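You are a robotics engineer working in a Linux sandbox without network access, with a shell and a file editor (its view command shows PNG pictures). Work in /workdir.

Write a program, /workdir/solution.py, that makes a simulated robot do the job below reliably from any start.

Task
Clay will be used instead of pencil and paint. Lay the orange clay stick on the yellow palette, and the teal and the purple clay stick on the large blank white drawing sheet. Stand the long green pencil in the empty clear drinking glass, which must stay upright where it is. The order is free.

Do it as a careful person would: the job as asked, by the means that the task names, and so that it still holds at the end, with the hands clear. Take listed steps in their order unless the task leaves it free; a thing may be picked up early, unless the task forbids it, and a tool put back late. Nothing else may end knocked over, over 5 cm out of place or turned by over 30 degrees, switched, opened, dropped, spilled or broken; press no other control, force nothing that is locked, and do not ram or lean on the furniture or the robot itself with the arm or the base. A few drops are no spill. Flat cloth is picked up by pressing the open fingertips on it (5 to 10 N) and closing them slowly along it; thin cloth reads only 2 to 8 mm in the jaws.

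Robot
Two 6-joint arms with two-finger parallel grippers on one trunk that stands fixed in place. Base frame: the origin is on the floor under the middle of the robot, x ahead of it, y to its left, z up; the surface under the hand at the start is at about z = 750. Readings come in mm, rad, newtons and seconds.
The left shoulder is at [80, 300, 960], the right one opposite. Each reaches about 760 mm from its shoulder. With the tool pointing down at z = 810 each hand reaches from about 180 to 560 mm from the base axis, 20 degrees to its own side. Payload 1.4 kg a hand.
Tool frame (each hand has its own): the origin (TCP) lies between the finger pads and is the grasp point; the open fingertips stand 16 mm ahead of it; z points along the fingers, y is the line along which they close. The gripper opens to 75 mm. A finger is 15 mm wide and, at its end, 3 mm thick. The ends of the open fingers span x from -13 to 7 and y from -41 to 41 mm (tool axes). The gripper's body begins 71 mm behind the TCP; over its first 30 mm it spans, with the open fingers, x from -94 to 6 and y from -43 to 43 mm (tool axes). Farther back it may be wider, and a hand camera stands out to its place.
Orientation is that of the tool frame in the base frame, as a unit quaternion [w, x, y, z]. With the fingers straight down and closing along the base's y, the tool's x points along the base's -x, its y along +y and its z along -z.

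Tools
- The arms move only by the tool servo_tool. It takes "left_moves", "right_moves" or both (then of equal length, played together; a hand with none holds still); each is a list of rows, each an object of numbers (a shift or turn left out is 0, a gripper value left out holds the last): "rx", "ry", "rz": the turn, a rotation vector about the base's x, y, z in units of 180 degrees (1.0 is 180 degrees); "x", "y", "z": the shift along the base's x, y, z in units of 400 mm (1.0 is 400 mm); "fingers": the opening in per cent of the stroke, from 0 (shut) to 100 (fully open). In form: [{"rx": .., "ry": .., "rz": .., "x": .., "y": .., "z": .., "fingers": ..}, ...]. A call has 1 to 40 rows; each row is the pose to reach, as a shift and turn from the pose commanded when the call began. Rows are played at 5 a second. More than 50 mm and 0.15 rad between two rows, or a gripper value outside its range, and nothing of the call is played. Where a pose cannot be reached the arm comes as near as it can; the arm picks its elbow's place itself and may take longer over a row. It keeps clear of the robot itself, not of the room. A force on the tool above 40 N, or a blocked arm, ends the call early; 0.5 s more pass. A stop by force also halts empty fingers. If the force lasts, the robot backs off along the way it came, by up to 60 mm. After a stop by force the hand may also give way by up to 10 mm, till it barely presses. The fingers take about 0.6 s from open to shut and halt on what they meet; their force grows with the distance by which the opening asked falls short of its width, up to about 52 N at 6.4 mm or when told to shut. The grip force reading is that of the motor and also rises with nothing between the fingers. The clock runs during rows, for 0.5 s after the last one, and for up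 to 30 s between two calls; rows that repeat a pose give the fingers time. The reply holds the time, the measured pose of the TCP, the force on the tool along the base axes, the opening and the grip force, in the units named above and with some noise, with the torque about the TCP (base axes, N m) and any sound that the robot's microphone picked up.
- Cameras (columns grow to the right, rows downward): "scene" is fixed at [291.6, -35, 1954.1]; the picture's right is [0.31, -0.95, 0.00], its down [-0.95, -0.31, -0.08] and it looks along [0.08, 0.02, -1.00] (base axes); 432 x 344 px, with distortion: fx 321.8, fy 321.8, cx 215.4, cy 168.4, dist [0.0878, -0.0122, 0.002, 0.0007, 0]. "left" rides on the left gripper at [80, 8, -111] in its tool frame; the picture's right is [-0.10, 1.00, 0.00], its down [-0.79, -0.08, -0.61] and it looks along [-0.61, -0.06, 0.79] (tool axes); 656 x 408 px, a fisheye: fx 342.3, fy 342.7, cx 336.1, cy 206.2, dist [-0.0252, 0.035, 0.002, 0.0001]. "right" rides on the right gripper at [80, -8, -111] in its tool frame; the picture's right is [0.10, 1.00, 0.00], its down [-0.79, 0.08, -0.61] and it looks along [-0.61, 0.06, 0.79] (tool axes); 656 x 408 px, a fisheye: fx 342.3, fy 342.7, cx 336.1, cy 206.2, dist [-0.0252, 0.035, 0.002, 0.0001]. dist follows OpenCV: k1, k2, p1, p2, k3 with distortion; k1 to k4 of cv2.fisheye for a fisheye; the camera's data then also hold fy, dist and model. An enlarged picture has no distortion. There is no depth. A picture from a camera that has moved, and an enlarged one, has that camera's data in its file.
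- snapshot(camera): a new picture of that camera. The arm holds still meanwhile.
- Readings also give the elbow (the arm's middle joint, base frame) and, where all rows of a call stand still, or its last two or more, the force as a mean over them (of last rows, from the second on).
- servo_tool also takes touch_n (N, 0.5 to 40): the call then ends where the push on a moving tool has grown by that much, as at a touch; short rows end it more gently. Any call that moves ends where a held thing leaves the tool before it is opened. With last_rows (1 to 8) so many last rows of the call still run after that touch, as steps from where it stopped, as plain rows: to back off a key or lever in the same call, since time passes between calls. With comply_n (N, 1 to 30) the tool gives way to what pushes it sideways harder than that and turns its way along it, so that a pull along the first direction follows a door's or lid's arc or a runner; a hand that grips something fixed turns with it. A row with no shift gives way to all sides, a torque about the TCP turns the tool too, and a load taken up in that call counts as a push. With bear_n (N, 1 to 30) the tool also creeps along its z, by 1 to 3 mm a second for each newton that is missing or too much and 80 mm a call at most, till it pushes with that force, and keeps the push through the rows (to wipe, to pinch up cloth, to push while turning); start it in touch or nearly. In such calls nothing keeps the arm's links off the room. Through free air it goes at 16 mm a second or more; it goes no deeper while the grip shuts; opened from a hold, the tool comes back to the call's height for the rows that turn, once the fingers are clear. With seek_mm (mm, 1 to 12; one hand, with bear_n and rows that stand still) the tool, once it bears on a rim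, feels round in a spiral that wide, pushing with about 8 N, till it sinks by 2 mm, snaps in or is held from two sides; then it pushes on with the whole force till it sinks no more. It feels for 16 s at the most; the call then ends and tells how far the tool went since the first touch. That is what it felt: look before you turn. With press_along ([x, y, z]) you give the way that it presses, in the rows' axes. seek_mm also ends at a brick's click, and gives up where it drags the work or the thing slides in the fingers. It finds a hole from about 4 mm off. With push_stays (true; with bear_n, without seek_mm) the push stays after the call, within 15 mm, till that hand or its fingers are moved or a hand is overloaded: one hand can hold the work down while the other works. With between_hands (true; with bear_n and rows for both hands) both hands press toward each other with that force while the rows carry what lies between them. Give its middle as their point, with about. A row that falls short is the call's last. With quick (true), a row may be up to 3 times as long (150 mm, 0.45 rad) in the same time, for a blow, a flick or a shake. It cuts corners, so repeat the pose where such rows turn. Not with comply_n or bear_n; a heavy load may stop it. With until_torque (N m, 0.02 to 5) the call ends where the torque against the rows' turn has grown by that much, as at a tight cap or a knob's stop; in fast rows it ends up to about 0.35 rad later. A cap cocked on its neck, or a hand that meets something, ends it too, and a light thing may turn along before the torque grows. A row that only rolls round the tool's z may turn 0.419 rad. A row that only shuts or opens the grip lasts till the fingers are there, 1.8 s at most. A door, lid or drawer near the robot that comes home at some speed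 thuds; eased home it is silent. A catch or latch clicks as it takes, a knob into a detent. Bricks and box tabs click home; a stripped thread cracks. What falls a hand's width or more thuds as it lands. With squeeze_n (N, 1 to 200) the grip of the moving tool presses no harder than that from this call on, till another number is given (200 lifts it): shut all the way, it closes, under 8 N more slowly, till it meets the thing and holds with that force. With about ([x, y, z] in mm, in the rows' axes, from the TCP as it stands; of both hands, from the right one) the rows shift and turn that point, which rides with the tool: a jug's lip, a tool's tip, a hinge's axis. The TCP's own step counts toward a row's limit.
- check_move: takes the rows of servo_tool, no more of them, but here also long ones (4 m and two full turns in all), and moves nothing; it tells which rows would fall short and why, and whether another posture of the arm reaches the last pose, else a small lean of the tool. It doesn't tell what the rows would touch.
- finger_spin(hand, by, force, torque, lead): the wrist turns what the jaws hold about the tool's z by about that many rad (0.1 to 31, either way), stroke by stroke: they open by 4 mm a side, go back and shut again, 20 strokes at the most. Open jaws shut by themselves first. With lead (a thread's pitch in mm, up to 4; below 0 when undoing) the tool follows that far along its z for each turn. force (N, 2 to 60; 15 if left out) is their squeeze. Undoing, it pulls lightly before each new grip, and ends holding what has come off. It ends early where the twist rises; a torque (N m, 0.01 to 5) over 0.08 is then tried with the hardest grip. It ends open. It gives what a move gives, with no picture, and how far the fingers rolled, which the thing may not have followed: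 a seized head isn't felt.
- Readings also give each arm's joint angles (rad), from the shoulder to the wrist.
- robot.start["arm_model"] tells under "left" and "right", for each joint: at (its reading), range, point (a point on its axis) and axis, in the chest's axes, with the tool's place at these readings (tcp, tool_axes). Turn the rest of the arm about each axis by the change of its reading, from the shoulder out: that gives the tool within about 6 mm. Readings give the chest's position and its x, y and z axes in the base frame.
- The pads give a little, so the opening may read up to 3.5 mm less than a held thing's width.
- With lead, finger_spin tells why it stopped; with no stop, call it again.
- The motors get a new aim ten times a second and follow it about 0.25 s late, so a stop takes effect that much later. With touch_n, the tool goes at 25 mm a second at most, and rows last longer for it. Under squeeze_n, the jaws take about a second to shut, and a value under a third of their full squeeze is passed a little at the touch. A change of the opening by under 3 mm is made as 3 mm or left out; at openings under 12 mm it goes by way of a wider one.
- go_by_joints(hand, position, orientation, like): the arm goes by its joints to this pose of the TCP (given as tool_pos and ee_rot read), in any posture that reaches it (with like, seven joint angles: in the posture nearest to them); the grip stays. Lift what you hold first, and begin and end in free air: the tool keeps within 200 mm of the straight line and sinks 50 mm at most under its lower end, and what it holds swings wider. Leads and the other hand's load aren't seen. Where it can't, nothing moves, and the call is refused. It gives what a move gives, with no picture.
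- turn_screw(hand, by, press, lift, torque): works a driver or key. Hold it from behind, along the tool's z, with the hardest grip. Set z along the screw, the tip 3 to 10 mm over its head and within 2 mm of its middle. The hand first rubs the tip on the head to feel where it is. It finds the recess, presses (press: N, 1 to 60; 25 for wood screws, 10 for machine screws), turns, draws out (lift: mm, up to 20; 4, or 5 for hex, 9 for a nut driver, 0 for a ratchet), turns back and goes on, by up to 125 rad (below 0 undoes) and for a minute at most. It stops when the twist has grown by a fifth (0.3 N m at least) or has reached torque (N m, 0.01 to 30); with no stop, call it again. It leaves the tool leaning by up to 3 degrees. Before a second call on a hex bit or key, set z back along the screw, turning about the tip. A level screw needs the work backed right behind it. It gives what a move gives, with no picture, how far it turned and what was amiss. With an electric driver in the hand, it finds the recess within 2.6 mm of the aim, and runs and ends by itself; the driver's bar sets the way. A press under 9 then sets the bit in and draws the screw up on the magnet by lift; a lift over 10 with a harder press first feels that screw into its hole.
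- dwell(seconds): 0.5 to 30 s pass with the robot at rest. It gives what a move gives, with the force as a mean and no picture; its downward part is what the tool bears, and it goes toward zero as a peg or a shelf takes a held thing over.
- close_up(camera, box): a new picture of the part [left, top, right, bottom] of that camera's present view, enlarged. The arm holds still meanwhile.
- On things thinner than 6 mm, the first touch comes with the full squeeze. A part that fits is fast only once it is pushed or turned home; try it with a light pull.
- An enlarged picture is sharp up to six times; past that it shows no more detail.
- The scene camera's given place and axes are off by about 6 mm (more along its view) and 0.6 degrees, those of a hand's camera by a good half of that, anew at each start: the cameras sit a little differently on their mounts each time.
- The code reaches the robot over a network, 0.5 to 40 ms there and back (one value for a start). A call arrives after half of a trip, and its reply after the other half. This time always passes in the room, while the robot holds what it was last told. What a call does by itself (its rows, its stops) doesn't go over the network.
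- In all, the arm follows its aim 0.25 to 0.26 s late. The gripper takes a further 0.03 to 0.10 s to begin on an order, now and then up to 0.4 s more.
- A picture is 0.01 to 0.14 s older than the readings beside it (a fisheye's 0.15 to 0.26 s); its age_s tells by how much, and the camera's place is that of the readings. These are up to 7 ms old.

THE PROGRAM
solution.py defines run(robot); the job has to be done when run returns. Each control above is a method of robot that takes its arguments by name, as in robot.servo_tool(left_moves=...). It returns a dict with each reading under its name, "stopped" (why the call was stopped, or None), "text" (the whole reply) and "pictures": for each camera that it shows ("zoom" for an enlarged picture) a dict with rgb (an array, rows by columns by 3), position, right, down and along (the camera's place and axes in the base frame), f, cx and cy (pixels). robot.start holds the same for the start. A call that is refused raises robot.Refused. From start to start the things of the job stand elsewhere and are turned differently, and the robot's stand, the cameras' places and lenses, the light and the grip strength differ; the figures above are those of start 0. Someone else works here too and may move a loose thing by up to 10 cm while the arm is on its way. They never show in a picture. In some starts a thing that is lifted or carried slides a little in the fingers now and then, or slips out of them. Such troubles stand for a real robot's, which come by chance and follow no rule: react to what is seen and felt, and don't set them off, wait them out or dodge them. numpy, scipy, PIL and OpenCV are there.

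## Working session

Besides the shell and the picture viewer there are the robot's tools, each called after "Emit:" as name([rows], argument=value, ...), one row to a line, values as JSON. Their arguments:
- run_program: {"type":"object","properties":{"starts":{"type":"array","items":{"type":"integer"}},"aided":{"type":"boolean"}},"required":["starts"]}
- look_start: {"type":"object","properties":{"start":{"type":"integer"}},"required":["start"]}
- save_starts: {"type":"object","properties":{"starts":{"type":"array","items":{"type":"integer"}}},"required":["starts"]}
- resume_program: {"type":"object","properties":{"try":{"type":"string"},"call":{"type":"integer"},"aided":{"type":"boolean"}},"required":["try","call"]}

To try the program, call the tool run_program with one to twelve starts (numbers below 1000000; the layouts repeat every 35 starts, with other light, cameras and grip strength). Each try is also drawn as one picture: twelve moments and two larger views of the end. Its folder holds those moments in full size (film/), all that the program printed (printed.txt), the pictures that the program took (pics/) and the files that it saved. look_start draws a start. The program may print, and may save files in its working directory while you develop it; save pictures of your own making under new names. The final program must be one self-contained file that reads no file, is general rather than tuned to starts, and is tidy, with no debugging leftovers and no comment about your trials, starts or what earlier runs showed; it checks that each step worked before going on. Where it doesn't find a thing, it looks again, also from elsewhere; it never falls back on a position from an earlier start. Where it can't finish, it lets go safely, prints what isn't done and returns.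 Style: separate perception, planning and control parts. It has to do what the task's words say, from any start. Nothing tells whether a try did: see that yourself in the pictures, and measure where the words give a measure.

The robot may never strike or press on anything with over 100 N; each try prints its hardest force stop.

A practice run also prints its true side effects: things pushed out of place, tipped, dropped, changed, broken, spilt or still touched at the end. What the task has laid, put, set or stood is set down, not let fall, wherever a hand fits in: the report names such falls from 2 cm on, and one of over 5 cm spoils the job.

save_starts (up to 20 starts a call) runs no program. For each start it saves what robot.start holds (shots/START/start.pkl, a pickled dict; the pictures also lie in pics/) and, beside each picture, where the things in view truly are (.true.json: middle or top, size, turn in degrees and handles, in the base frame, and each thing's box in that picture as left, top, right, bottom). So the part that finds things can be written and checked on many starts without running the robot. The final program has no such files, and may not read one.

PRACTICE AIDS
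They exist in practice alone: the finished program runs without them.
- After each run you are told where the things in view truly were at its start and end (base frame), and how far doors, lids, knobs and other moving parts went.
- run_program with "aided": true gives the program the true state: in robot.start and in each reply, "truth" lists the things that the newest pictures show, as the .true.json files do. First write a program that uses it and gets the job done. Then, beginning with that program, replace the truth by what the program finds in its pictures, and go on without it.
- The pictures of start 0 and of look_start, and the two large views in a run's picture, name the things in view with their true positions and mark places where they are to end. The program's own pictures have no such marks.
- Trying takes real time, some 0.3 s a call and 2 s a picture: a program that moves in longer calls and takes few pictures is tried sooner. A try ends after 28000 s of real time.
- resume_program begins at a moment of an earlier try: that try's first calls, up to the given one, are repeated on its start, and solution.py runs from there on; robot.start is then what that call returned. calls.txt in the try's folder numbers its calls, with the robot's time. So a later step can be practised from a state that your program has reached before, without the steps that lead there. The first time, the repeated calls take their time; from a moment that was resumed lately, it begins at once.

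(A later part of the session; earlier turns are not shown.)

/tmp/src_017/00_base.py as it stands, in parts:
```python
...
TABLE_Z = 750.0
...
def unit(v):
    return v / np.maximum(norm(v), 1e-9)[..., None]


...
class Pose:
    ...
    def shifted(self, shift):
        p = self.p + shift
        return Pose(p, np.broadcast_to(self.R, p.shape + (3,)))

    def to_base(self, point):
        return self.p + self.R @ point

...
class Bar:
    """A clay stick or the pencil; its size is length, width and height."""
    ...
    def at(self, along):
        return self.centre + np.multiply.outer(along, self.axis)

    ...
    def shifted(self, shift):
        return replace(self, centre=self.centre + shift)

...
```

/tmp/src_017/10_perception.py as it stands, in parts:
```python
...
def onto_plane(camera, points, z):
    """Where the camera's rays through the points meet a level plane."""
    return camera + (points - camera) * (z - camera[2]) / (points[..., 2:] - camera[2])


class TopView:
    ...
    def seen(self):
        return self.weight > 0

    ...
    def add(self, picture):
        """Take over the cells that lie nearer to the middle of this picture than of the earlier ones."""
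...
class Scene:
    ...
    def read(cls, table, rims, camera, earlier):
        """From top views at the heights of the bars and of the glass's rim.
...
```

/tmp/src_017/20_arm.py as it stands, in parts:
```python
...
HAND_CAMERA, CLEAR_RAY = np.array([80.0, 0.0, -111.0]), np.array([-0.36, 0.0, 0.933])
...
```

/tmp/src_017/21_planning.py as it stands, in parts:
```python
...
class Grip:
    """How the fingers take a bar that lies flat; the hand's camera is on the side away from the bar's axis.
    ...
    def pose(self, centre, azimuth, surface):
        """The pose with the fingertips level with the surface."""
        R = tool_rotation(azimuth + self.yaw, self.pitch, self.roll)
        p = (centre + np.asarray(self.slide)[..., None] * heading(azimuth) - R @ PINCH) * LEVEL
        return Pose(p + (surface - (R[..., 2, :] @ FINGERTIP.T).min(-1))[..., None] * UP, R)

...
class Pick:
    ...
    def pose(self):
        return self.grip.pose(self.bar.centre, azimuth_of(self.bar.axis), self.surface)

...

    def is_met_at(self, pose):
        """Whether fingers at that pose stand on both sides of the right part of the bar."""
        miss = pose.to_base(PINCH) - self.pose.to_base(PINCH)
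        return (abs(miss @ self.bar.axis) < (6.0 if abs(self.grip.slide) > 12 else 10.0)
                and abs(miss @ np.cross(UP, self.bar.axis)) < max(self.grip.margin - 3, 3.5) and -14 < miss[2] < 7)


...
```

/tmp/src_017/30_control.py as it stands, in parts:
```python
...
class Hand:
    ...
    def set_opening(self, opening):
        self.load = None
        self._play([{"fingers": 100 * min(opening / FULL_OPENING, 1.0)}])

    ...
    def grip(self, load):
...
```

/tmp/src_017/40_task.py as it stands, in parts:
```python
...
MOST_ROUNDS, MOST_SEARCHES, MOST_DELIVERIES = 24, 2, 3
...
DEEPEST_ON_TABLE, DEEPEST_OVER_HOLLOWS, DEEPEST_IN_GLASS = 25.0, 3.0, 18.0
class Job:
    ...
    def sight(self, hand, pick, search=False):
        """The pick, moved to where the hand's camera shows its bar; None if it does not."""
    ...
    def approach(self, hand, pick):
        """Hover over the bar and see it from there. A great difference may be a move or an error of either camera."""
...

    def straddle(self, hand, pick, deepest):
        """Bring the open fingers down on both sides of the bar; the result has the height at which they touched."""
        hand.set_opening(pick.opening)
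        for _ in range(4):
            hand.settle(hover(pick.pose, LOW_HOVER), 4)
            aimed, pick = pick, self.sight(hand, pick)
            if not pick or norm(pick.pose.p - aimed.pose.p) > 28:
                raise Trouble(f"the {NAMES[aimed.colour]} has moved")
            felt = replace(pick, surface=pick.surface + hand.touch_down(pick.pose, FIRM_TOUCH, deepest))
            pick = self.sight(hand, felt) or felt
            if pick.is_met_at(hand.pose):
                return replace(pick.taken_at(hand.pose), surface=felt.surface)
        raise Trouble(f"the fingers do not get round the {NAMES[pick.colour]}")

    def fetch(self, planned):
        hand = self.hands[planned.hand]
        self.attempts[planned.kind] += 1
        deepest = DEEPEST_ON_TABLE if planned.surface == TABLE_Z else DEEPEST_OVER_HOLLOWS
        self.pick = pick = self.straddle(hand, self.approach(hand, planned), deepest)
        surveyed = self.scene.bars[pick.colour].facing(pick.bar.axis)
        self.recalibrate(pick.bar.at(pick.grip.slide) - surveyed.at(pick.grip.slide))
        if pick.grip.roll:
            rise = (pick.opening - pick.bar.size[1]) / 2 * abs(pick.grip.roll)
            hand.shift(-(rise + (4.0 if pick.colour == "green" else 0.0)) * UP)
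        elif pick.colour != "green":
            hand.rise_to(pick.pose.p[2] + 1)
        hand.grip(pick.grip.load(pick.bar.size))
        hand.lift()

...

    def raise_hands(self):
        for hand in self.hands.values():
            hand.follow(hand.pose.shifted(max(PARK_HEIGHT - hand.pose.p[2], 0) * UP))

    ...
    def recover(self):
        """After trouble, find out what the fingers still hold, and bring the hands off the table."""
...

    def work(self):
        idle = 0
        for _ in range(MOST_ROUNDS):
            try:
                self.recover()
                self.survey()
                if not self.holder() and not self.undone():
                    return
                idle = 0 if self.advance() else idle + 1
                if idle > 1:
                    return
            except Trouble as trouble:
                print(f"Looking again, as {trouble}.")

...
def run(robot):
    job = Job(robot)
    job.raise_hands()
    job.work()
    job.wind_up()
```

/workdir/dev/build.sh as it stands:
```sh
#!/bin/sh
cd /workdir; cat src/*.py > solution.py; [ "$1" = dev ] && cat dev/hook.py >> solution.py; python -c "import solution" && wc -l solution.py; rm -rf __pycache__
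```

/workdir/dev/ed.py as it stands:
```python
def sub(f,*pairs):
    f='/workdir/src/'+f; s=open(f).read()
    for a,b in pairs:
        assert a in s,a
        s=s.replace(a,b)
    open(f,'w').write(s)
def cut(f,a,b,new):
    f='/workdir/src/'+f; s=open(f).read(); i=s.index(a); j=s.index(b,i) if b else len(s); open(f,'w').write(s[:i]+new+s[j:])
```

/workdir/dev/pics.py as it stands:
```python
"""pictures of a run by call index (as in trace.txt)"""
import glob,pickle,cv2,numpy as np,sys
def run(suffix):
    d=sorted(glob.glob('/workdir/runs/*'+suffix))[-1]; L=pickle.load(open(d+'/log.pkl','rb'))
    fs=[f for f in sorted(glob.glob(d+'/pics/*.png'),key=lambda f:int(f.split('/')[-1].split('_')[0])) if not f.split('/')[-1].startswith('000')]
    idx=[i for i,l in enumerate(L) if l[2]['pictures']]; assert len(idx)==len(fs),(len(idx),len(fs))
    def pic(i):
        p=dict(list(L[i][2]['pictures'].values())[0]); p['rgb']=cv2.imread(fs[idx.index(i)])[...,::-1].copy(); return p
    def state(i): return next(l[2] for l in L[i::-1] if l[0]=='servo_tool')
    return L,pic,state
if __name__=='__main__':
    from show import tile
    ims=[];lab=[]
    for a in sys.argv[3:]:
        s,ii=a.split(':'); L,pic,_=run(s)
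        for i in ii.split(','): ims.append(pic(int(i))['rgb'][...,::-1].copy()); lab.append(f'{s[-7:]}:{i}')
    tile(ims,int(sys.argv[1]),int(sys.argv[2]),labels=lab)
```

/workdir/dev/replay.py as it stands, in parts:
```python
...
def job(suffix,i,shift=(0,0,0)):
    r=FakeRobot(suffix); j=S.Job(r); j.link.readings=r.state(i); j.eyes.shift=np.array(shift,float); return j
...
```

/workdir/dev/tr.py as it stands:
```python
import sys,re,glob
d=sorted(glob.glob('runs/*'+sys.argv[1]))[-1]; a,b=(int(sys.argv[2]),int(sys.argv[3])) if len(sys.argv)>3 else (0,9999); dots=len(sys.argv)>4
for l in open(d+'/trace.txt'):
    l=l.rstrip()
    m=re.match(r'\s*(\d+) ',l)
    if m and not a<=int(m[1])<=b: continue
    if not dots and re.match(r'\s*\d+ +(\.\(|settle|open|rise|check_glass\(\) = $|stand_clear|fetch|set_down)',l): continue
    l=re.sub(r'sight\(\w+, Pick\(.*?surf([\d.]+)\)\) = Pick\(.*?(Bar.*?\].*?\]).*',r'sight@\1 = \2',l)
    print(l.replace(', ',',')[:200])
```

```bash
cd /workdir && python dev/tr.py 018_start180 | grep -E "choose|sight@|touch_down|   = -?[0-9]+\.|!!|recal|grip" | cut -c1-170 | sed -n 14,130p
```

```text
 79  touch_down(P[565.9,30.4,772.3]tilt32,4.5,25.0)
 88   = -1.4
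 88  sight@753.6 = Bar[585.9,14.9,760.8][0.74,-0.67,0.0]
 89  recalibrate([-4.6,0.9,5.8]) =
 93  grip(Bar[-15.0,0.0,23.9][-0.85,0.0,0.53]) =  gap 17.6 F 4.8
100   touch_down(P[374.9,101.3,767.3]tilt32,2.0,3.0)
106    = 3.0
119 choose() = Pick(orange,right,cost4.6,c42,Bar[475.0,-215.9,755.0][-0.78,0.63,0.0],s15 p-24 r0 y-14 m13 surf750.0)
121  sight@750.0 = Bar[475.0,-197.5,749.8][-0.74,0.67,0.0]
125  sight@744.8 = Bar[471.5,-200.8,745.8][-0.73,0.68,0.0]
126  touch_down(P[459.5,-189.2,760.7]tilt24,4.5,25.0)
132   = 7.3
132  sight@748.1 = Bar[470.5,-202.2,745.9][-0.73,0.68,0.0]
135  sight@740.9 = Bar[469.7,-199.7,745.8][-0.74,0.68,0.0]
136  touch_down(P[457.7,-188.1,760.7]tilt24,4.5,25.0)
142   = 7.4
142  sight@748.2 = Bar[470.3,-201.7,745.8][-0.73,0.68,0.0]
145  sight@740.8 = Bar[470.9,-198.8,746.3][-0.74,0.68,0.0]
146  touch_down(P[458.9,-187.2,761.2]tilt24,4.5,25.0)
152   = 7.0
152  sight@748.3 = Bar[470.2,-202.1,746.1][-0.73,0.68,0.0]
155  sight@741.1 = Bar[469.6,-200.3,745.6][-0.74,0.68,0.0]
156  touch_down(P[457.6,-188.8,760.5]tilt24,4.5,25.0)
162   = 7.6
162  sight@748.2 = Bar[470.3,-202.1,746.0][-0.73,0.68,0.0]
163  !! the fingers do not get round the orange clay stick
174 choose() = Pick(orange,right,cost4.6,c42,Bar[475.0,-215.9,755.0][-0.78,0.63,0.0],s15 p-24 r0 y-14 m13 surf750.0)
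176  sight@750.0 = Bar[475.7,-196.5,750.1][-0.74,0.67,0.0]
186  recalibrate([0.8,13.0,-0.0]) =
187  sight@750.0 = Bar[475.6,-195.3,749.6][-0.75,0.66,0.0]
192  sight@744.6 = Bar[470.5,-201.1,745.1][-0.73,0.68,0.0]
193  touch_down(P[458.5,-189.5,760.0]tilt24,4.5,25.0)
199   = 7.9
199  sight@748.0 = Bar[470.2,-201.9,746.1][-0.74,0.67,0.0]
202  sight@741.1 = Bar[470.6,-198.9,745.4][-0.74,0.68,0.0]
203  touch_down(P[458.6,-187.3,760.3]tilt24,4.5,25.0)
210   = 7.3
210  sight@747.7 = Bar[470.6,-201.9,746.4][-0.73,0.68,0.0]
213  sight@741.4 = Bar[471.2,-200.5,746.5][-0.73,0.68,0.0]
214  touch_down(P[459.2,-188.9,761.4]tilt24,4.5,25.0)
221   = 6.8
221  sight@748.3 = Bar[470.1,-202.1,745.8][-0.74,0.68,0.0]
224  sight@740.8 = Bar[470.4,-199.6,745.7][-0.74,0.68,0.0]
225  touch_down(P[458.4,-188.0,760.6]tilt24,4.5,25.0)
231   = 7.8
231  sight@748.5 = Bar[470.6,-202.6,746.2][-0.73,0.68,0.0]
232  !! the fingers do not get round the orange clay stick
243 choose() = Pick(orange,right,cost6.2,c44,Bar[475.7,-202.8,755.0][-0.78,0.63,0.0],s15 p-12 r-7 y-14 m13 surf750.0)
245  sight@750.0 = Bar[474.3,-196.3,749.9][-0.74,0.68,0.0]
249  sight@744.9 = Bar[471.4,-197.2,747.3][-0.74,0.68,0.0]
250  touch_down(P[459.6,-188.3,760.5]tilt14,4.5,25.0)
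256   = 8.9
256  sight@751.2 = Bar[471.3,-200.4,748.0][-0.73,0.68,0.0]
259  sight@743.0 = Bar[472.7,-199.1,748.4][-0.73,0.68,0.0]
260  touch_down(P[460.9,-190.3,761.6]tilt14,4.5,25.0)
266   = 7.9
266  sight@751.3 = Bar[471.4,-200.5,748.4][-0.73,0.68,0.0]
269  sight@743.4 = Bar[471.4,-197.5,747.9][-0.73,0.68,0.0]
270  touch_down(P[459.6,-188.6,761.1]tilt14,4.5,25.0)
275   = 8.7
275  sight@751.6 = Bar[471.0,-198.7,748.6][-0.73,0.68,0.0]
278  sight@743.6 = Bar[471.6,-197.5,747.8][-0.74,0.67,0.0]
279  touch_down(P[459.7,-188.7,761.1]tilt14,4.5,25.0)
286   = 8.2
286  sight@751.1 = Bar[471.2,-200.5,748.0][-0.74,0.68,0.0]
287  !! the fingers do not get round the orange clay stick
298 choose() = Pick(orange,right,cost10.2,c44,Bar[475.7,-202.8,755.0][-0.78,0.63,0.0],s15 p-12 r-7 y-14 m13 surf750.0)
300  sight@750.0 = Bar[473.9,-196.1,749.2][-0.74,0.67,0.0]
304  sight@744.2 = Bar[471.1,-198.4,746.3][-0.73,0.69,0.0]
305  touch_down(P[459.4,-189.4,759.5]tilt14,4.5,25.0)
310   = 10.3
310  sight@751.6 = Bar[471.4,-200.0,747.9][-0.73,0.69,0.0]
314  sight@742.9 = Bar[472.6,-199.7,747.7][-0.73,0.68,0.0]
315  touch_down(P[460.7,-190.8,760.9]tilt14,4.5,25.0)
322   = 8.2
322  sight@750.9 = Bar[471.4,-200.3,748.0][-0.73,0.68,0.0]
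325  sight@743.0 = Bar[472.3,-198.4,748.3][-0.73,0.68,0.0]
326  touch_down(P[460.5,-189.5,761.6]tilt14,4.5,25.0)
331   = 7.8
331  sight@751.2 = Bar[471.2,-200.4,748.2][-0.73,0.68,0.0]
334  sight@743.2 = Bar[471.9,-198.7,748.2][-0.74,0.68,0.0]
335  touch_down(P[460.1,-189.9,761.4]tilt14,4.5,25.0)
341   = 8.0
341  sight@751.2 = Bar[471.3,-200.5,748.0][-0.73,0.68,0.0]
342  !! the fingers do not get round the orange clay stick
353 choose() = Pick(orange,left,cost14.6,c30,Bar[475.7,-202.8,755.0][0.78,-0.63,-0.0],s-20 p40 r0 y0 m13 surf750.0)
355  sight@750.0 = Bar[480.1,-228.8,756.8][0.74,-0.68,0.0]
365  recalibrate([3.6,-16.0,0.0]) =
366  sight@750.0 = Bar[477.9,-225.6,757.3][0.74,-0.67,0.0]
370  sight@752.3 = Bar[476.1,-220.3,760.3][0.74,-0.67,0.0]
371  touch_down(P[454.3,-200.6,772.0]tilt40,4.5,25.0)
378   = 1.9
378  sight@757.1 = Bar[474.3,-214.6,763.5][0.75,-0.67,0.0]
379  recalibrate([-4.5,4.7,8.5]) =
382  grip(Bar[-10.7,0.0,24.3][-0.77,0.0,0.64]) =  gap 17.6 F 4.7
389   touch_down(P[267.9,-308.3,778.8]tilt40,2.0,3.0)
396    = 9.0
408 choose() = Pick(green,right,cost50.7,c36,Bar[527.0,-93.4,755.0][0.62,0.78,0.0],s-62 p22 r-7 y0 m9 surf750.0)
410  sight@750.0 = Bar[541.2,-74.7,753.9][0.66,0.76,0.0]
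420  recalibrate([7.6,13.5,0.0]) =
421  sight@750.0 = Bar[540.9,-74.3,753.9][0.66,0.75,0.0]
425  sight@750.4 = Bar[536.6,-77.3,754.1][0.66,0.75,0.0]
426  touch_down(P[490.5,-127.9,767.9]tilt23,4.5,25.0)
434   = 3.4
434  sight@754.0 = Bar[535.0,-81.1,756.5][0.66,0.75,0.0]
435  recalibrate([-2.0,0.7,1.5]) =
436  grip(Bar[-53.1,0.0,36.5][-0.93,0.0,0.37]) =  gap 6.2 F 41.2
452  touch_down(P[561.6,-183.1,915.7]tilt67,2.0,6.0)
463   = -7.2
```

```bash
cd /workdir && python dev/tr.py 018_start175 | grep -E "choose|sight@|touch_down|   = -?[0-9]+\.|!!|recal|grip" | cut -c1-170 | sed -n '/green/,$p'
```

```text
172 choose() = Pick(green,right,cost48.0,c25,Bar[489.3,-48.2,755.0][0.65,0.76,0.0],s-62 p40 r0 y0 m9 surf750.0)
174  sight@750.0 = Bar[495.9,-47.7,754.4][0.6,0.8,0.0]
179  sight@750.9 = Bar[494.1,-45.1,754.4][0.59,0.81,0.0]
180  touch_down(P[452.2,-102.3,767.6]tilt40,4.5,25.0)
188   = 1.3
188  sight@752.1 = Bar[501.9,-34.4,750.2][0.58,0.81,0.0]
191  sight@746.7 = Bar[497.4,-41.2,751.2][0.59,0.81,0.0]
192  touch_down(P[455.5,-98.4,764.5]tilt40,4.5,25.0)
199   = 4.5
199  sight@752.2 = Bar[506.0,-32.8,747.8][0.59,0.81,0.0]
202  sight@744.3 = Bar[501.5,-39.4,749.5][0.6,0.8,0.0]
203  touch_down(P[459.0,-96.2,762.7]tilt40,4.5,25.0)
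209   = 6.3
209  sight@752.2 = Bar[504.7,-33.8,748.0][0.58,0.81,0.0]
212  sight@744.5 = Bar[501.7,-38.9,749.5][0.6,0.8,0.0]
213  touch_down(P[459.4,-95.7,762.7]tilt40,4.5,25.0)
220   = 6.2
220  sight@752.1 = Bar[493.9,-46.5,754.2][0.59,0.81,0.0]
221  !! the fingers do not get round the pencil
232 choose() = Pick(green,right,cost48.0,c25,Bar[489.3,-48.1,755.0][0.65,0.76,0.0],s-62 p40 r0 y0 m9 surf750.0)
234  sight@750.0 = Bar[495.3,-48.3,754.6][0.6,0.8,0.0]
239  sight@751.1 = Bar[493.1,-46.7,754.5][0.59,0.81,0.0]
240  touch_down(P[451.1,-103.8,767.8]tilt40,4.5,25.0)
246   = 1.3
246  sight@752.3 = Bar[503.7,-35.0,749.5][0.58,0.81,0.0]
249  sight@746.0 = Bar[498.8,-39.3,750.8][0.59,0.81,0.0]
250  touch_down(P[456.8,-96.4,764.0]tilt40,4.5,25.0)
257   = 4.8
257  sight@752.0 = Bar[506.2,-32.8,747.2][0.58,0.81,0.0]
261  sight@743.7 = Bar[501.0,-40.2,748.7][0.6,0.8,0.0]
262  touch_down(P[458.7,-97.1,762.0]tilt40,4.5,25.0)
267   = 7.3
267  sight@752.5 = Bar[503.0,-33.6,748.2][0.58,0.81,0.0]
270  sight@744.7 = Bar[501.0,-38.2,749.7][0.59,0.8,0.0]
271  touch_down(P[458.9,-95.2,762.9]tilt40,4.5,25.0)
278   = 6.1
278  sight@752.2 = Bar[506.3,-31.9,747.4][0.58,0.81,0.0]
279  !! the fingers do not get round the pencil
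290 choose() = Pick(green,right,cost48.3,c37,Bar[489.3,-48.1,755.0][0.65,0.76,0.0],s-62 p32 r-7 y0 m9 surf750.0)
292  sight@750.0 = Bar[494.3,-47.2,753.4][0.6,0.8,0.0]
297  sight@749.9 = Bar[494.4,-48.1,753.8][0.59,0.8,0.0]
298  touch_down(P[452.2,-103.8,767.4]tilt33,4.5,25.0)
305   = 2.9
305  sight@753.2 = Bar[492.1,-48.9,755.8][0.59,0.81,0.0]
306  recalibrate([6.4,-3.7,0.8]) =
307  grip(Bar[-49.9,0.0,47.4][-0.85,0.0,0.53]) =  gap 6.4 F 42.8
321  touch_down(P[528.3,-160.6,920.6]tilt52,2.0,12.9)
333   = -10.9
```

```bash
cd /workdir && python dev/pics.py 3 330 018_start175:179,188,199,220,305 018_start180:132 && python - <<'E'
import re,glob,numpy as np
rows=[]
for d in sorted(glob.glob('runs/01[3-8]*')):
    L=open(d+'/trace.txt').read().split('\n'); seen=set()
    for i,l in enumerate(L):
        m=re.search(r'sight\((\w+), Pick\((\w+),.*?p(-?\d+) r(-?\d+).*?surf([\d.]+)\)\) = Pick.*?surf([\d.]+)',l)
        if m and re.match(r'\s*\d+ += -?\d+\.\d',L[i-1]) and (m[2],m[3]) not in seen:
            seen.add((m[2],m[3])); rows.append((d[5:],m[1],m[2],int(m[3]),float(m[5])-750,float(m[5])-float(m[6])))
a=np.array([r[4:] for r in rows]); a=a[a[:,0]<9.5] if 0 else a
print(len(a)); 
for k,n in enumerate(('felt-750','felt-cam')): print(n,np.round(np.percentile(a[:,k],[0,1,5,25,50,75,95,99,100]),1))
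for r in rows:
    if r[4]>6.5 or abs(r[5])>5: print(r[:4],round(r[4],1),round(r[5],1))
E
```

```text
173
felt-750 [-11.7  -7.5  -5.2  -1.6   0.4   3.    8.   11.8  17.6]
felt-cam [-8.8 -7.7 -3.8 -1.6 -0.5  1.   4.4  6.2  8.2]
('013_start118', 'left', 'teal', 32) 17.6 -0.5
('013_start136', 'left', 'teal', 22) 8.9 -3.4
('015_start161', 'left', 'teal', 32) 8.4 -2.3
('016_start101', 'left', 'teal', 32) 11.7 -0.2
('016_start167', 'right', 'orange', -24) -3.3 -8.8
('016_start167', 'right', 'orange', 22) 11.9 3.9
('016_start168', 'right', 'orange', 0) 9.9 -3.4
('016_start174', 'left', 'teal', 40) 8.1 5.8
('016_start174', 'left', 'green', 32) 7.9 -0.5
('017_start167', 'right', 'orange', -24) -2.6 -7.8
('017_start167', 'right', 'orange', -12) -1.8 -7.6
('017_start167', 'right', 'orange', 0) 11.2 -5.7
('017_start168', 'right', 'orange', 0) 11.6 -2.5
('018_start175', 'right', 'green', 40) 2.1 5.4
('018_start180', 'right', 'orange', -24) -1.9 7.2
('018_start180', 'right', 'orange', -12) 1.2 8.2
('018_start180', 'left', 'orange', 40) 7.1 -1.4
('018_start183', 'right', 'green', 32) -4.6 5.6
```

View /workdir/viz/a.png

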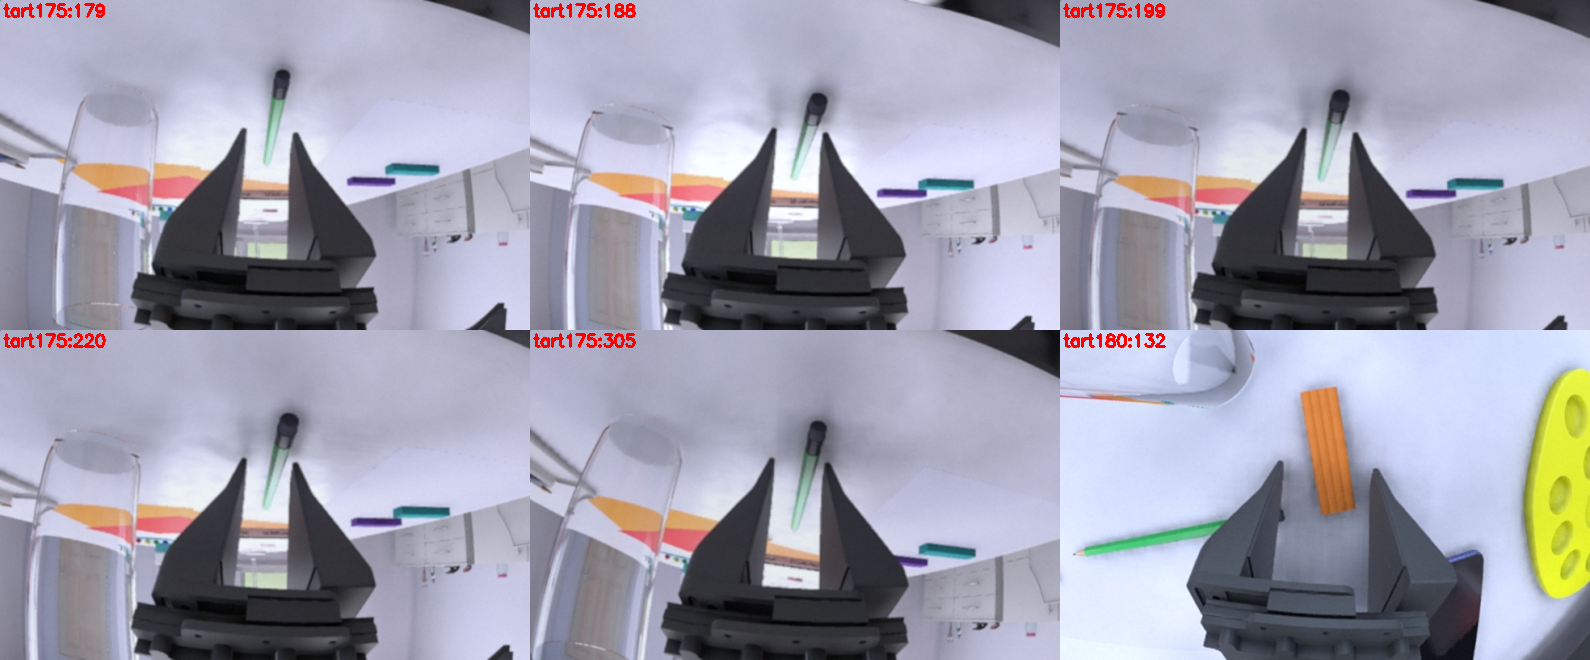

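```bash
cd /workdir && python - <<'E'
import sys; sys.path.insert(0,'dev')
from ed import *
sub('21_planning.py',('''    def is_met_at(self, pose):''','''    def brought_onto(self, surface, camera):
        """The pick that lies on that surface, and in the same direction from the camera."""
        point = self.bar.at(self.grip.slide)
        shift = onto_plane(camera, point, surface + self.bar.size[2] / 2) - point
        return replace(self, bar=self.bar.shifted(shift), surface=surface)

    def is_met_at(self, pose):'''))
sub('40_task.py',('''    def straddle(self, hand, pick, deepest):
        """Bring the open fingers down on both sides of the bar; the result has the height at which they touched."""
        hand.set_opening(pick.opening)
''','''    def straddle(self, hand, pick, surface):
        """Bring the open fingers down on both sides of the bar; the result has the height at which they touched.

        The camera tells distances less well than directions; so fingers as low as the surface may overrule it.
        """
        deepest = DEEPEST_ON_TABLE if surface == TABLE_Z else DEEPEST_OVER_HOLLOWS
        hand.set_opening(pick.opening)
'''),('''            pick = self.sight(hand, felt) or felt
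''','''            pick = self.sight(hand, felt) or felt
            if not pick.is_met_at(hand.pose) and felt.surface < surface + 5:
                pick = pick.brought_onto(felt.surface, hand.pose.to_base(HAND_CAMERA))
'''),('''        deepest = DEEPEST_ON_TABLE if planned.surface == TABLE_Z else DEEPEST_OVER_HOLLOWS
        self.pick = pick = self.straddle(hand, self.approach(hand, planned), deepest)
''','''        self.pick = pick = self.straddle(hand, self.approach(hand, planned), planned.surface)
'''))
E
dev/build.sh >/dev/null; cat > dev/t_met.py <<'E'
import sys,re,glob; sys.path.insert(0,'dev')
from replay import *
tot=0
for d in sorted(glob.glob('runs/01[3-9]*')+glob.glob('runs/02*')):
    L=open(d+'/trace.txt').read().split('\n'); j=None
    for i,l in enumerate(L):
        m=re.search(r'^\s*(\d+) +sight\((\w+), Pick\((\w+),.*?surf([\d.]+)\)\) = Pick.*?Bar(\[.*?\])(\[.*?\]),s(-?\d+) p(-?\d+) r(-?\d+) y(-?\d+) m(\d+) surf([\d.]+)',l)
        if not (m and re.match(r'\s*\d+ += -?\d+\.\d',L[i-1])): continue
        j=j or job(d[5:],int(m[1])); j.link.readings=j.link.robot.state(int(m[1])); h=j.hands[m[2]]
        bar=S.Bar(np.array(eval(m[5])),S.unit(np.array(eval(m[6]))),S.PENCIL_SIZE if m[3]=='green' else S.STICK_SIZE)
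        p=S.Pick(0,m[3],m[2],bar,S.Grip(float(m[7]),*np.radians([float(m[k]) for k in (8,9,10)]),float(m[11])),float(m[12]),0)
        q=p.brought_onto(float(m[4]),h.pose.to_base(S.HAND_CAMERA)); tot+=1
        def miss(p): v=h.pose.to_base(S.PINCH)-p.pose.to_base(S.PINCH); return np.round([v@bar.axis,v@np.cross(S.UP,bar.axis),v[2]],1)
        if not p.is_met_at(h.pose): print(d[5:],m[1],m[3][:2],'p',m[8],'m',m[11],'felt',m[4],miss(p),miss(q)[:2],q.is_met_at(h.pose) and float(m[4])<755)
print(tot)
E
python dev/t_met.py
```

```text
013_start118 179 te p 32 m 13 felt 770.2 [ 9.4 -2.   4.8] [12.9 -2. ] False
013_start118 250 gr p 32 m 13 felt 754.8 [ 9.4 -0.9 -2. ] [ 3.5 -0.8] True
013_start131 187 gr p 40 m 9 felt 747.7 [-6.3 -0.8  1.8] [-2.1 -0.9] True
013_start79 126 te p 32 m 13 felt 750.8 [ 7.  -0.4 -0.7] [ 4.5 -0.4] True
014_start145 161 gr p 40 m 9 felt 756.1 [-16.8  -1.8   1.3] [-14.1  -1.8] False
014_start150 155 gr p 40 m 13 felt 744.8 [-17.   -3.1   1.5] [-13.6  -3.1] False
014_start151 169 gr p 40 m 13 felt 750.5 [-12.8  -0.5   4.8] [ 0.6 -0.7] True
014_start151 211 gr p 40 m 13 felt 749.6 [-9.1 -0.9  3.2] [-0.8 -0.9] True
014_start152 112 te p 32 m 13 felt 754.6 [ 7.8 -3.  -0.1] [ 6.8 -3. ] False
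014_start157 91 te p 32 m 13 felt 738.3 [-13.1   4.4   4.3] [-4.   4.1] True
015_start158 109 te p 40 m 13 felt 752.7 [ 6.8 -3.5 -0.9] [ 1.7 -3.6] True
015_start57 291 gr p 32 m 13 felt 742.3 [-7.6  2.8 -0.2] [-8.3  2.9] False
016_start101 163 te p 32 m 13 felt 761.7 [ 6.9 -1.9  0.5] [ 6.5 -1.9] False
016_start168 453 te p 32 m 13 felt 743.1 [-6.5  0.5 -1.8] [-11.3   0.5] False
016_start174 274 te p 40 m 13 felt 758.1 [0.2 0.7 7. ] [15.8 -3.3] False
016_start174 379 gr p 32 m 13 felt 757.9 [6.7 1.8 0.1] [5.7 1.8] False
016_start174 392 gr p 32 m 13 felt 758.2 [ 7.5 -0.3 -0.1] [ 6.2 -0.3] False
018_start175 188 gr p 40 m 9 felt 752.1 [-8.9 -1.3  6.2] [ 7.3 -1.3] False
018_start175 199 gr p 40 m 9 felt 752.2 [-11.8   2.6   8.4] [10.4  2.1] False
018_start175 209 gr p 40 m 9 felt 752.2 [-7.   0.5  8.3] [14.  -0.1] False
018_start175 220 gr p 40 m 9 felt 752.1 [12.7 -2.   1.9] [16.5 -2. ] False
018_start175 246 gr p 40 m 9 felt 752.3 [-15.8   2.6   6.7] [2.4 2.1] True
018_start175 257 gr p 40 m 9 felt 752.0 [-9.2  3.1  8.8] [13.3  2.3] False
018_start175 267 gr p 40 m 9 felt 752.5 [-7.3 -0.5  8.1] [13.7 -0.8] False
018_start175 278 gr p 40 m 9 felt 752.2 [-7.9  2.7  8.8] [14.3  2. ] False
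018_start176 108 or p 40 m 6 felt 752.5 [6.1 1.2 3.9] [15.9  2. ] False
018_start179 177 gr p 40 m 13 felt 749.3 [-23.6   1.4   5.3] [-8.7  1. ] False
018_start180 132 or p -24 m 13 felt 748.1 [ 0.4 -1.4  7.8] [ 1.5 -1.6] True
018_start180 142 or p -24 m 13 felt 748.2 [ 2.  -0.6  7.9] [ 3.1 -0.9] True
018_start180 152 or p -24 m 13 felt 748.3 [ 3.1 -2.1  7.9] [ 4.2 -2.3] True
018_start180 162 or p -24 m 13 felt 748.2 [2.  0.5 8.2] [3.1 0.2] True
018_start180 199 or p -24 m 13 felt 748.0 [-1.  -1.1  7.6] [ 0.1 -1.3] True
018_start180 210 or p -24 m 13 felt 747.7 [ 2.5 -5.2  7.2] [ 3.4 -5.3] True
018_start180 221 or p -24 m 13 felt 748.3 [ 0.4 -1.6  8.1] [ 1.6 -1.8] True
018_start180 231 or p -24 m 13 felt 748.5 [ 3.7 -0.3  8. ] [ 4.7 -0.5] True
018_start180 256 or p -12 m 13 felt 751.2 [ 1.7 -3.2  8.8] [ 4.4 -4.7] True
018_start180 266 or p -12 m 13 felt 751.3 [-0.9 -1.7  8.6] [ 1.9 -3.2] True
018_start180 275 or p -12 m 13 felt 751.6 [ 0.4 -1.2  8.5] [ 3.2 -2.8] True
018_start180 286 or p -12 m 13 felt 751.1 [ 2.  -1.9  8.9] [ 4.7 -3.3] True
018_start180 310 or p -12 m 13 felt 751.6 [ 0.1 -2.9  9.2] [ 3.  -4.5] True
018_start180 322 or p -12 m 13 felt 750.9 [-1.1 -1.8  9.1] [ 1.5 -3.3] True
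018_start180 331 or p -12 m 13 felt 751.2 [ 1.5 -0.8  8.5] [ 4.2 -2.3] True
018_start180 341 or p -12 m 13 felt 751.2 [ 1.1 -0.4  9. ] [ 3.9 -1.9] True
018_start181 84 te p 32 m 13 felt 749.2 [ 6.2  1.2 -0.3] [4.3 1.3] True
018_start181 192 gr p 40 m 9 felt 756.3 [ 8.5 -0.3  2.3] [13.5 -0.5] False
018_start181 205 gr p 40 m 9 felt 756.2 [10.8 -3.8  3.5] [18.5 -4. ] False
018_start183 152 gr p 32 m 13 felt 745.4 [-11.5  -0.4   5.9] [ 0.6 -0.6] True
018_start183 163 gr p 32 m 13 felt 745.2 [14.9 -0.3  0.4] [14.9 -0.3] False
018_start204 81 te p 40 m 13 felt 742.6 [-8.1  0.2 -0.7] [-12.4   0.3] False
232
```

```bash
cd /workdir && python - <<'E'
import sys; sys.path.insert(0,'dev')
from ed import *
sub('40_task.py',('''pick.brought_onto(felt.surface, hand''','''pick.brought_onto((pick.surface + felt.surface) / 2, hand'''),
('''so fingers as low as the surface may overrule it.''','''so fingers that get down to the surface have a say too.'''))
E
dev/build.sh >/dev/null; sed -i 's/q=p.brought_onto(float(m\[4\]),/q=p.brought_onto((float(m[4])+p.surface)\/2,/' dev/t_met.py; python dev/t_met.py | grep -v True; awk 'length>120{print FILENAME": "FNR}' src/*.py
```

```text
013_start118 179 te p 32 m 13 felt 770.2 [ 9.4 -2.   4.8] [11.2 -2. ] False
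013_start118 250 gr p 32 m 13 felt 754.8 [ 9.4 -0.9 -2. ] [ 6.5 -0.8] False
014_start145 161 gr p 40 m 9 felt 756.1 [-16.8  -1.8   1.3] [-15.5  -1.8] False
014_start150 155 gr p 40 m 13 felt 744.8 [-17.   -3.1   1.5] [-15.3  -3.1] False
014_start151 169 gr p 40 m 13 felt 750.5 [-12.8  -0.5   4.8] [-6.1 -0.6] False
014_start152 112 te p 32 m 13 felt 754.6 [ 7.8 -3.  -0.1] [ 7.3 -3. ] False
014_start157 91 te p 32 m 13 felt 738.3 [-13.1   4.4   4.3] [-8.5  4.2] False
015_start57 291 gr p 32 m 13 felt 742.3 [-7.6  2.8 -0.2] [-8.   2.9] False
016_start101 163 te p 32 m 13 felt 761.7 [ 6.9 -1.9  0.5] [ 6.7 -1.9] False
016_start168 453 te p 32 m 13 felt 743.1 [-6.5  0.5 -1.8] [-8.9  0.5] False
016_start174 274 te p 40 m 13 felt 758.1 [0.2 0.7 7. ] [ 8.  -1.3] False
016_start174 379 gr p 32 m 13 felt 757.9 [6.7 1.8 0.1] [6.2 1.8] False
016_start174 392 gr p 32 m 13 felt 758.2 [ 7.5 -0.3 -0.1] [ 6.8 -0.3] False
018_start175 220 gr p 40 m 9 felt 752.1 [12.7 -2.   1.9] [14.6 -2. ] False
018_start175 246 gr p 40 m 9 felt 752.3 [-15.8   2.6   6.7] [-6.7  2.4] False
018_start176 108 or p 40 m 6 felt 752.5 [6.1 1.2 3.9] [11.   1.6] False
018_start179 177 gr p 40 m 13 felt 749.3 [-23.6   1.4   5.3] [-16.2   1.2] False
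018_start181 192 gr p 40 m 9 felt 756.3 [ 8.5 -0.3  2.3] [11.  -0.4] False
018_start181 205 gr p 40 m 9 felt 756.2 [10.8 -3.8  3.5] [14.6 -3.9] False
018_start183 163 gr p 32 m 13 felt 745.2 [14.9 -0.3  0.4] [14.9 -0.3] False
018_start204 81 te p 40 m 13 felt 742.6 [-8.1  0.2 -0.7] [-10.2   0.3] False
232
```

```bash
cd /workdir && python - <<'E'
import sys; sys.path.insert(0,'dev')
from ed import *
sub('40_task.py',('''    def raise_hands(self):
        for hand''','''    def raise_hands(self):
        """Straight up, over all that may stand on the table."""
        for hand'''),('''    def work(self):
        idle = 0
        for _ in range(MOST_ROUNDS):
            try:
                self.recover()
''','''    def work(self):
        """Whatever goes wrong in one round, the next begins with a fresh look."""
        idle = 0
        for _ in range(MOST_ROUNDS):
            try:
                if self.table is None:
                    self.raise_hands()
                self.recover()
'''),('''            except Trouble as trouble:
                print(f"Looking again, as {trouble}.")''','''            except Exception as trouble:
                print(f"Looking again: {trouble}.")'''),('''            except Trouble as trouble:
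                print(f"Could not clear away, as {trouble}.")''','''            except Exception as trouble:
                print(f"Could not clear away: {trouble}.")'''),('''    job.raise_hands()
''',''))
E
dev/build.sh; python - <<'E'
import ast,re,collections
s=open('/workdir/solution.py').read(); t=ast.parse(s)
words=collections.Counter(re.findall(r'[A-Za-z_]\w*',s))
names=set()
for n in ast.walk(t):
    if isinstance(n,(ast.FunctionDef,ast.ClassDef)): names.add(n.name)
    if isinstance(n,ast.Name) and isinstance(n.ctx,ast.Store): names.add(n.id)
    if isinstance(n,ast.Attribute) and isinstance(n.ctx,ast.Store): names.add(n.attr)
    if isinstance(n,ast.arg): names.add(n.arg)
    if isinstance(n,ast.alias): names.add(n.asname or n.name)
print([n for n in names if words[n]<2])
for f in ast.walk(t):
    if isinstance(f,ast.FunctionDef):
        st={n.id for n in ast.walk(f) if isinstance(n,ast.Name) and isinstance(n.ctx,ast.Store)}|{a.arg for a in f.args.args}
        ld={n.id for n in ast.walk(f) if isinstance(n,ast.Name) and isinstance(n.ctx,ast.Load)}
        u=st-ld-{'_','self','cls'}
        if u: print(f.name,u)
print([i for i,l in enumerate(s.split('\n'),1) if len(l)>120])
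print(re.findall(r'open\(|pickle|truth|imwrite|TODO|debug|trial',s))
E
grep -n "#" solution.py | cut -c1-150; sed -n '/    # The whole/,$p' solution.py
```

```text
1831 solution.py
[]
[]
[]
213:# ---------------------------------------------------------------- perception
215:# Lowest and highest hue in degrees, and lowest saturation, once the table is made white.
801:# ---------------------------------------------------------------- planning: the arm
803:# Cuts through a finger in the tool frame: z, lowest x, highest x, thickness.
808:# The hand's camera, and the middle of the part of its view that the fingers leave free.
810:# Balls along the arm: link, share of its length, radius.
814:# A few balls (x, y, z, radius) that enclose the whole hand.
924:# ---------------------------------------------------------------- planning: grips, goals and routes
936:# The room between each finger and the bar, and what so little room costs.
1298:# ---------------------------------------------------------------- control
1456:# ---------------------------------------------------------------- the job
1460:# How far below its expected height a hand feels for a surface.
1492:    # Looking
1593:    # Picking
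1670:    # Putting down
1740:    # The whole
    # The whole

    def raise_hands(self):
        """Straight up, over all that may stand on the table."""
        for hand in self.hands.values():
            hand.follow(hand.pose.shifted(max(PARK_HEIGHT - hand.pose.p[2], 0) * UP))

    def drop_lost_load(self, hand):
        """What has slipped is to be put down anew. A lost pencil may be in the glass till it is seen to lie."""
        if hand.load and not hand.holds(hand.load):
            hand.load = None
            self.to_redo.add(self.pick.colour)
            if self.pick.colour == "green":
                self.scene = replace(self.scene, pencil_stands=True)

    def recover(self):
        """After trouble, find out what the fingers still hold, and bring the hands off the table."""
        if self.holder():
            self.link.wait(1.5)
        for hand in self.hands.values():
            self.drop_lost_load(hand)
            if hand.pose.p[2] < TABLE_Z + CARRY_HEIGHT:
                if hand.squeezes and not hand.load:
                    hand.release()
                hand.lift()

    def put_back(self, hand):
        """Lay what is held where it was taken, best with the fingers square to the table; or else on a bare spot."""
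        squared = replace(self.pick, grip=replace(self.pick.grip, roll=0.0))
        spot = self.planner(hand).spot(self.pick, area_of(self.table, bare_table(self.table), TABLE_Z))
        poses = [place.pose for place in (squared, self.pick, spot) if place]
        self.set_down(hand, poses[self.travel(hand, *(pose.shifted(CARRY_HEIGHT * UP) for pose in poses))])

    def advance(self):
        """Bring one thing to its goal; False if there is no way to begin."""
        if not self.holder():
            for name in ("glass", "palette", *self.undone()):
                if not self.scene.has(name) and self.searches[name] < MOST_SEARCHES:
                    self.searches[name] += 1
                    self.search_for(name)
                    return True
            pick = self.choose()
            if not pick:
                return False
            self.deliveries = 0
            self.fetch(pick)
        self.deliveries += 1
        if self.deliveries > MOST_DELIVERIES or self.planner(self.holder()).finish_cost(self.pick) == np.inf:
            self.attempts[self.pick.kind] += 1
            self.deliveries = 0
            self.put_back(self.holder())
        else:
            (self.stand_pencil if self.pick.colour == "green" else self.lay_stick)(self.holder())
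        self.to_redo.discard(self.pick.colour)
        return True

    def work(self):
        """Whatever goes wrong in one round, the next begins with a fresh look."""
        idle = 0
        for _ in range(MOST_ROUNDS):
            try:
                if self.table is None:
                    self.raise_hands()
                self.recover()
                self.survey()
                if not self.holder() and not self.undone():
                    return
                idle = 0 if self.advance() else idle + 1
                if idle > 1:
                    return
            except Exception as trouble:
                print(f"Looking again: {trouble}.")

    def wind_up(self):
        """Put back what is still held, take the hands away, and tell what is not done."""
        for _ in range(3):
            try:
                self.recover()
                if self.holder():
                    self.put_back(self.holder())
                self.stand_clear(self.scene.landmarks())
                break
            except Exception as trouble:
                print(f"Could not clear away: {trouble}.")
        for colour in self.undone():
            print(f"Not done: the {NAMES[colour]} has not been seen at the {GOALS[colour]}.")


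def run(robot):
    job = Job(robot)
    job.work()
    job.wind_up()
```

```bash
cd /workdir && rm -rf /tmp/src_019 && cp -r src /tmp/src_019 && cp solution.py /tmp/solution_019.py && md5sum solution.py && python -c "
import random; random.seed(7)
print([35*random.randrange(100,28000)+k for k in (1,2,10,11,12,13,14,15,16,17,18,19)])
print([35*random.randrange(100,28000)+k for k in (0,5,7,20,21,22,23,24,25,26,32,34)])"
```

```text
d4c101042510edbbfb8e83f9e5d562bf  solution.py
[374886, 176507, 456305, 750026, 58882, 86568, 945399, 618080, 111456, 422887, 671878, 70019]
[585445, 249730, 46487, 102080, 500836, 483092, 83638, 279534, 107545, 635486, 490382, 71294]
```

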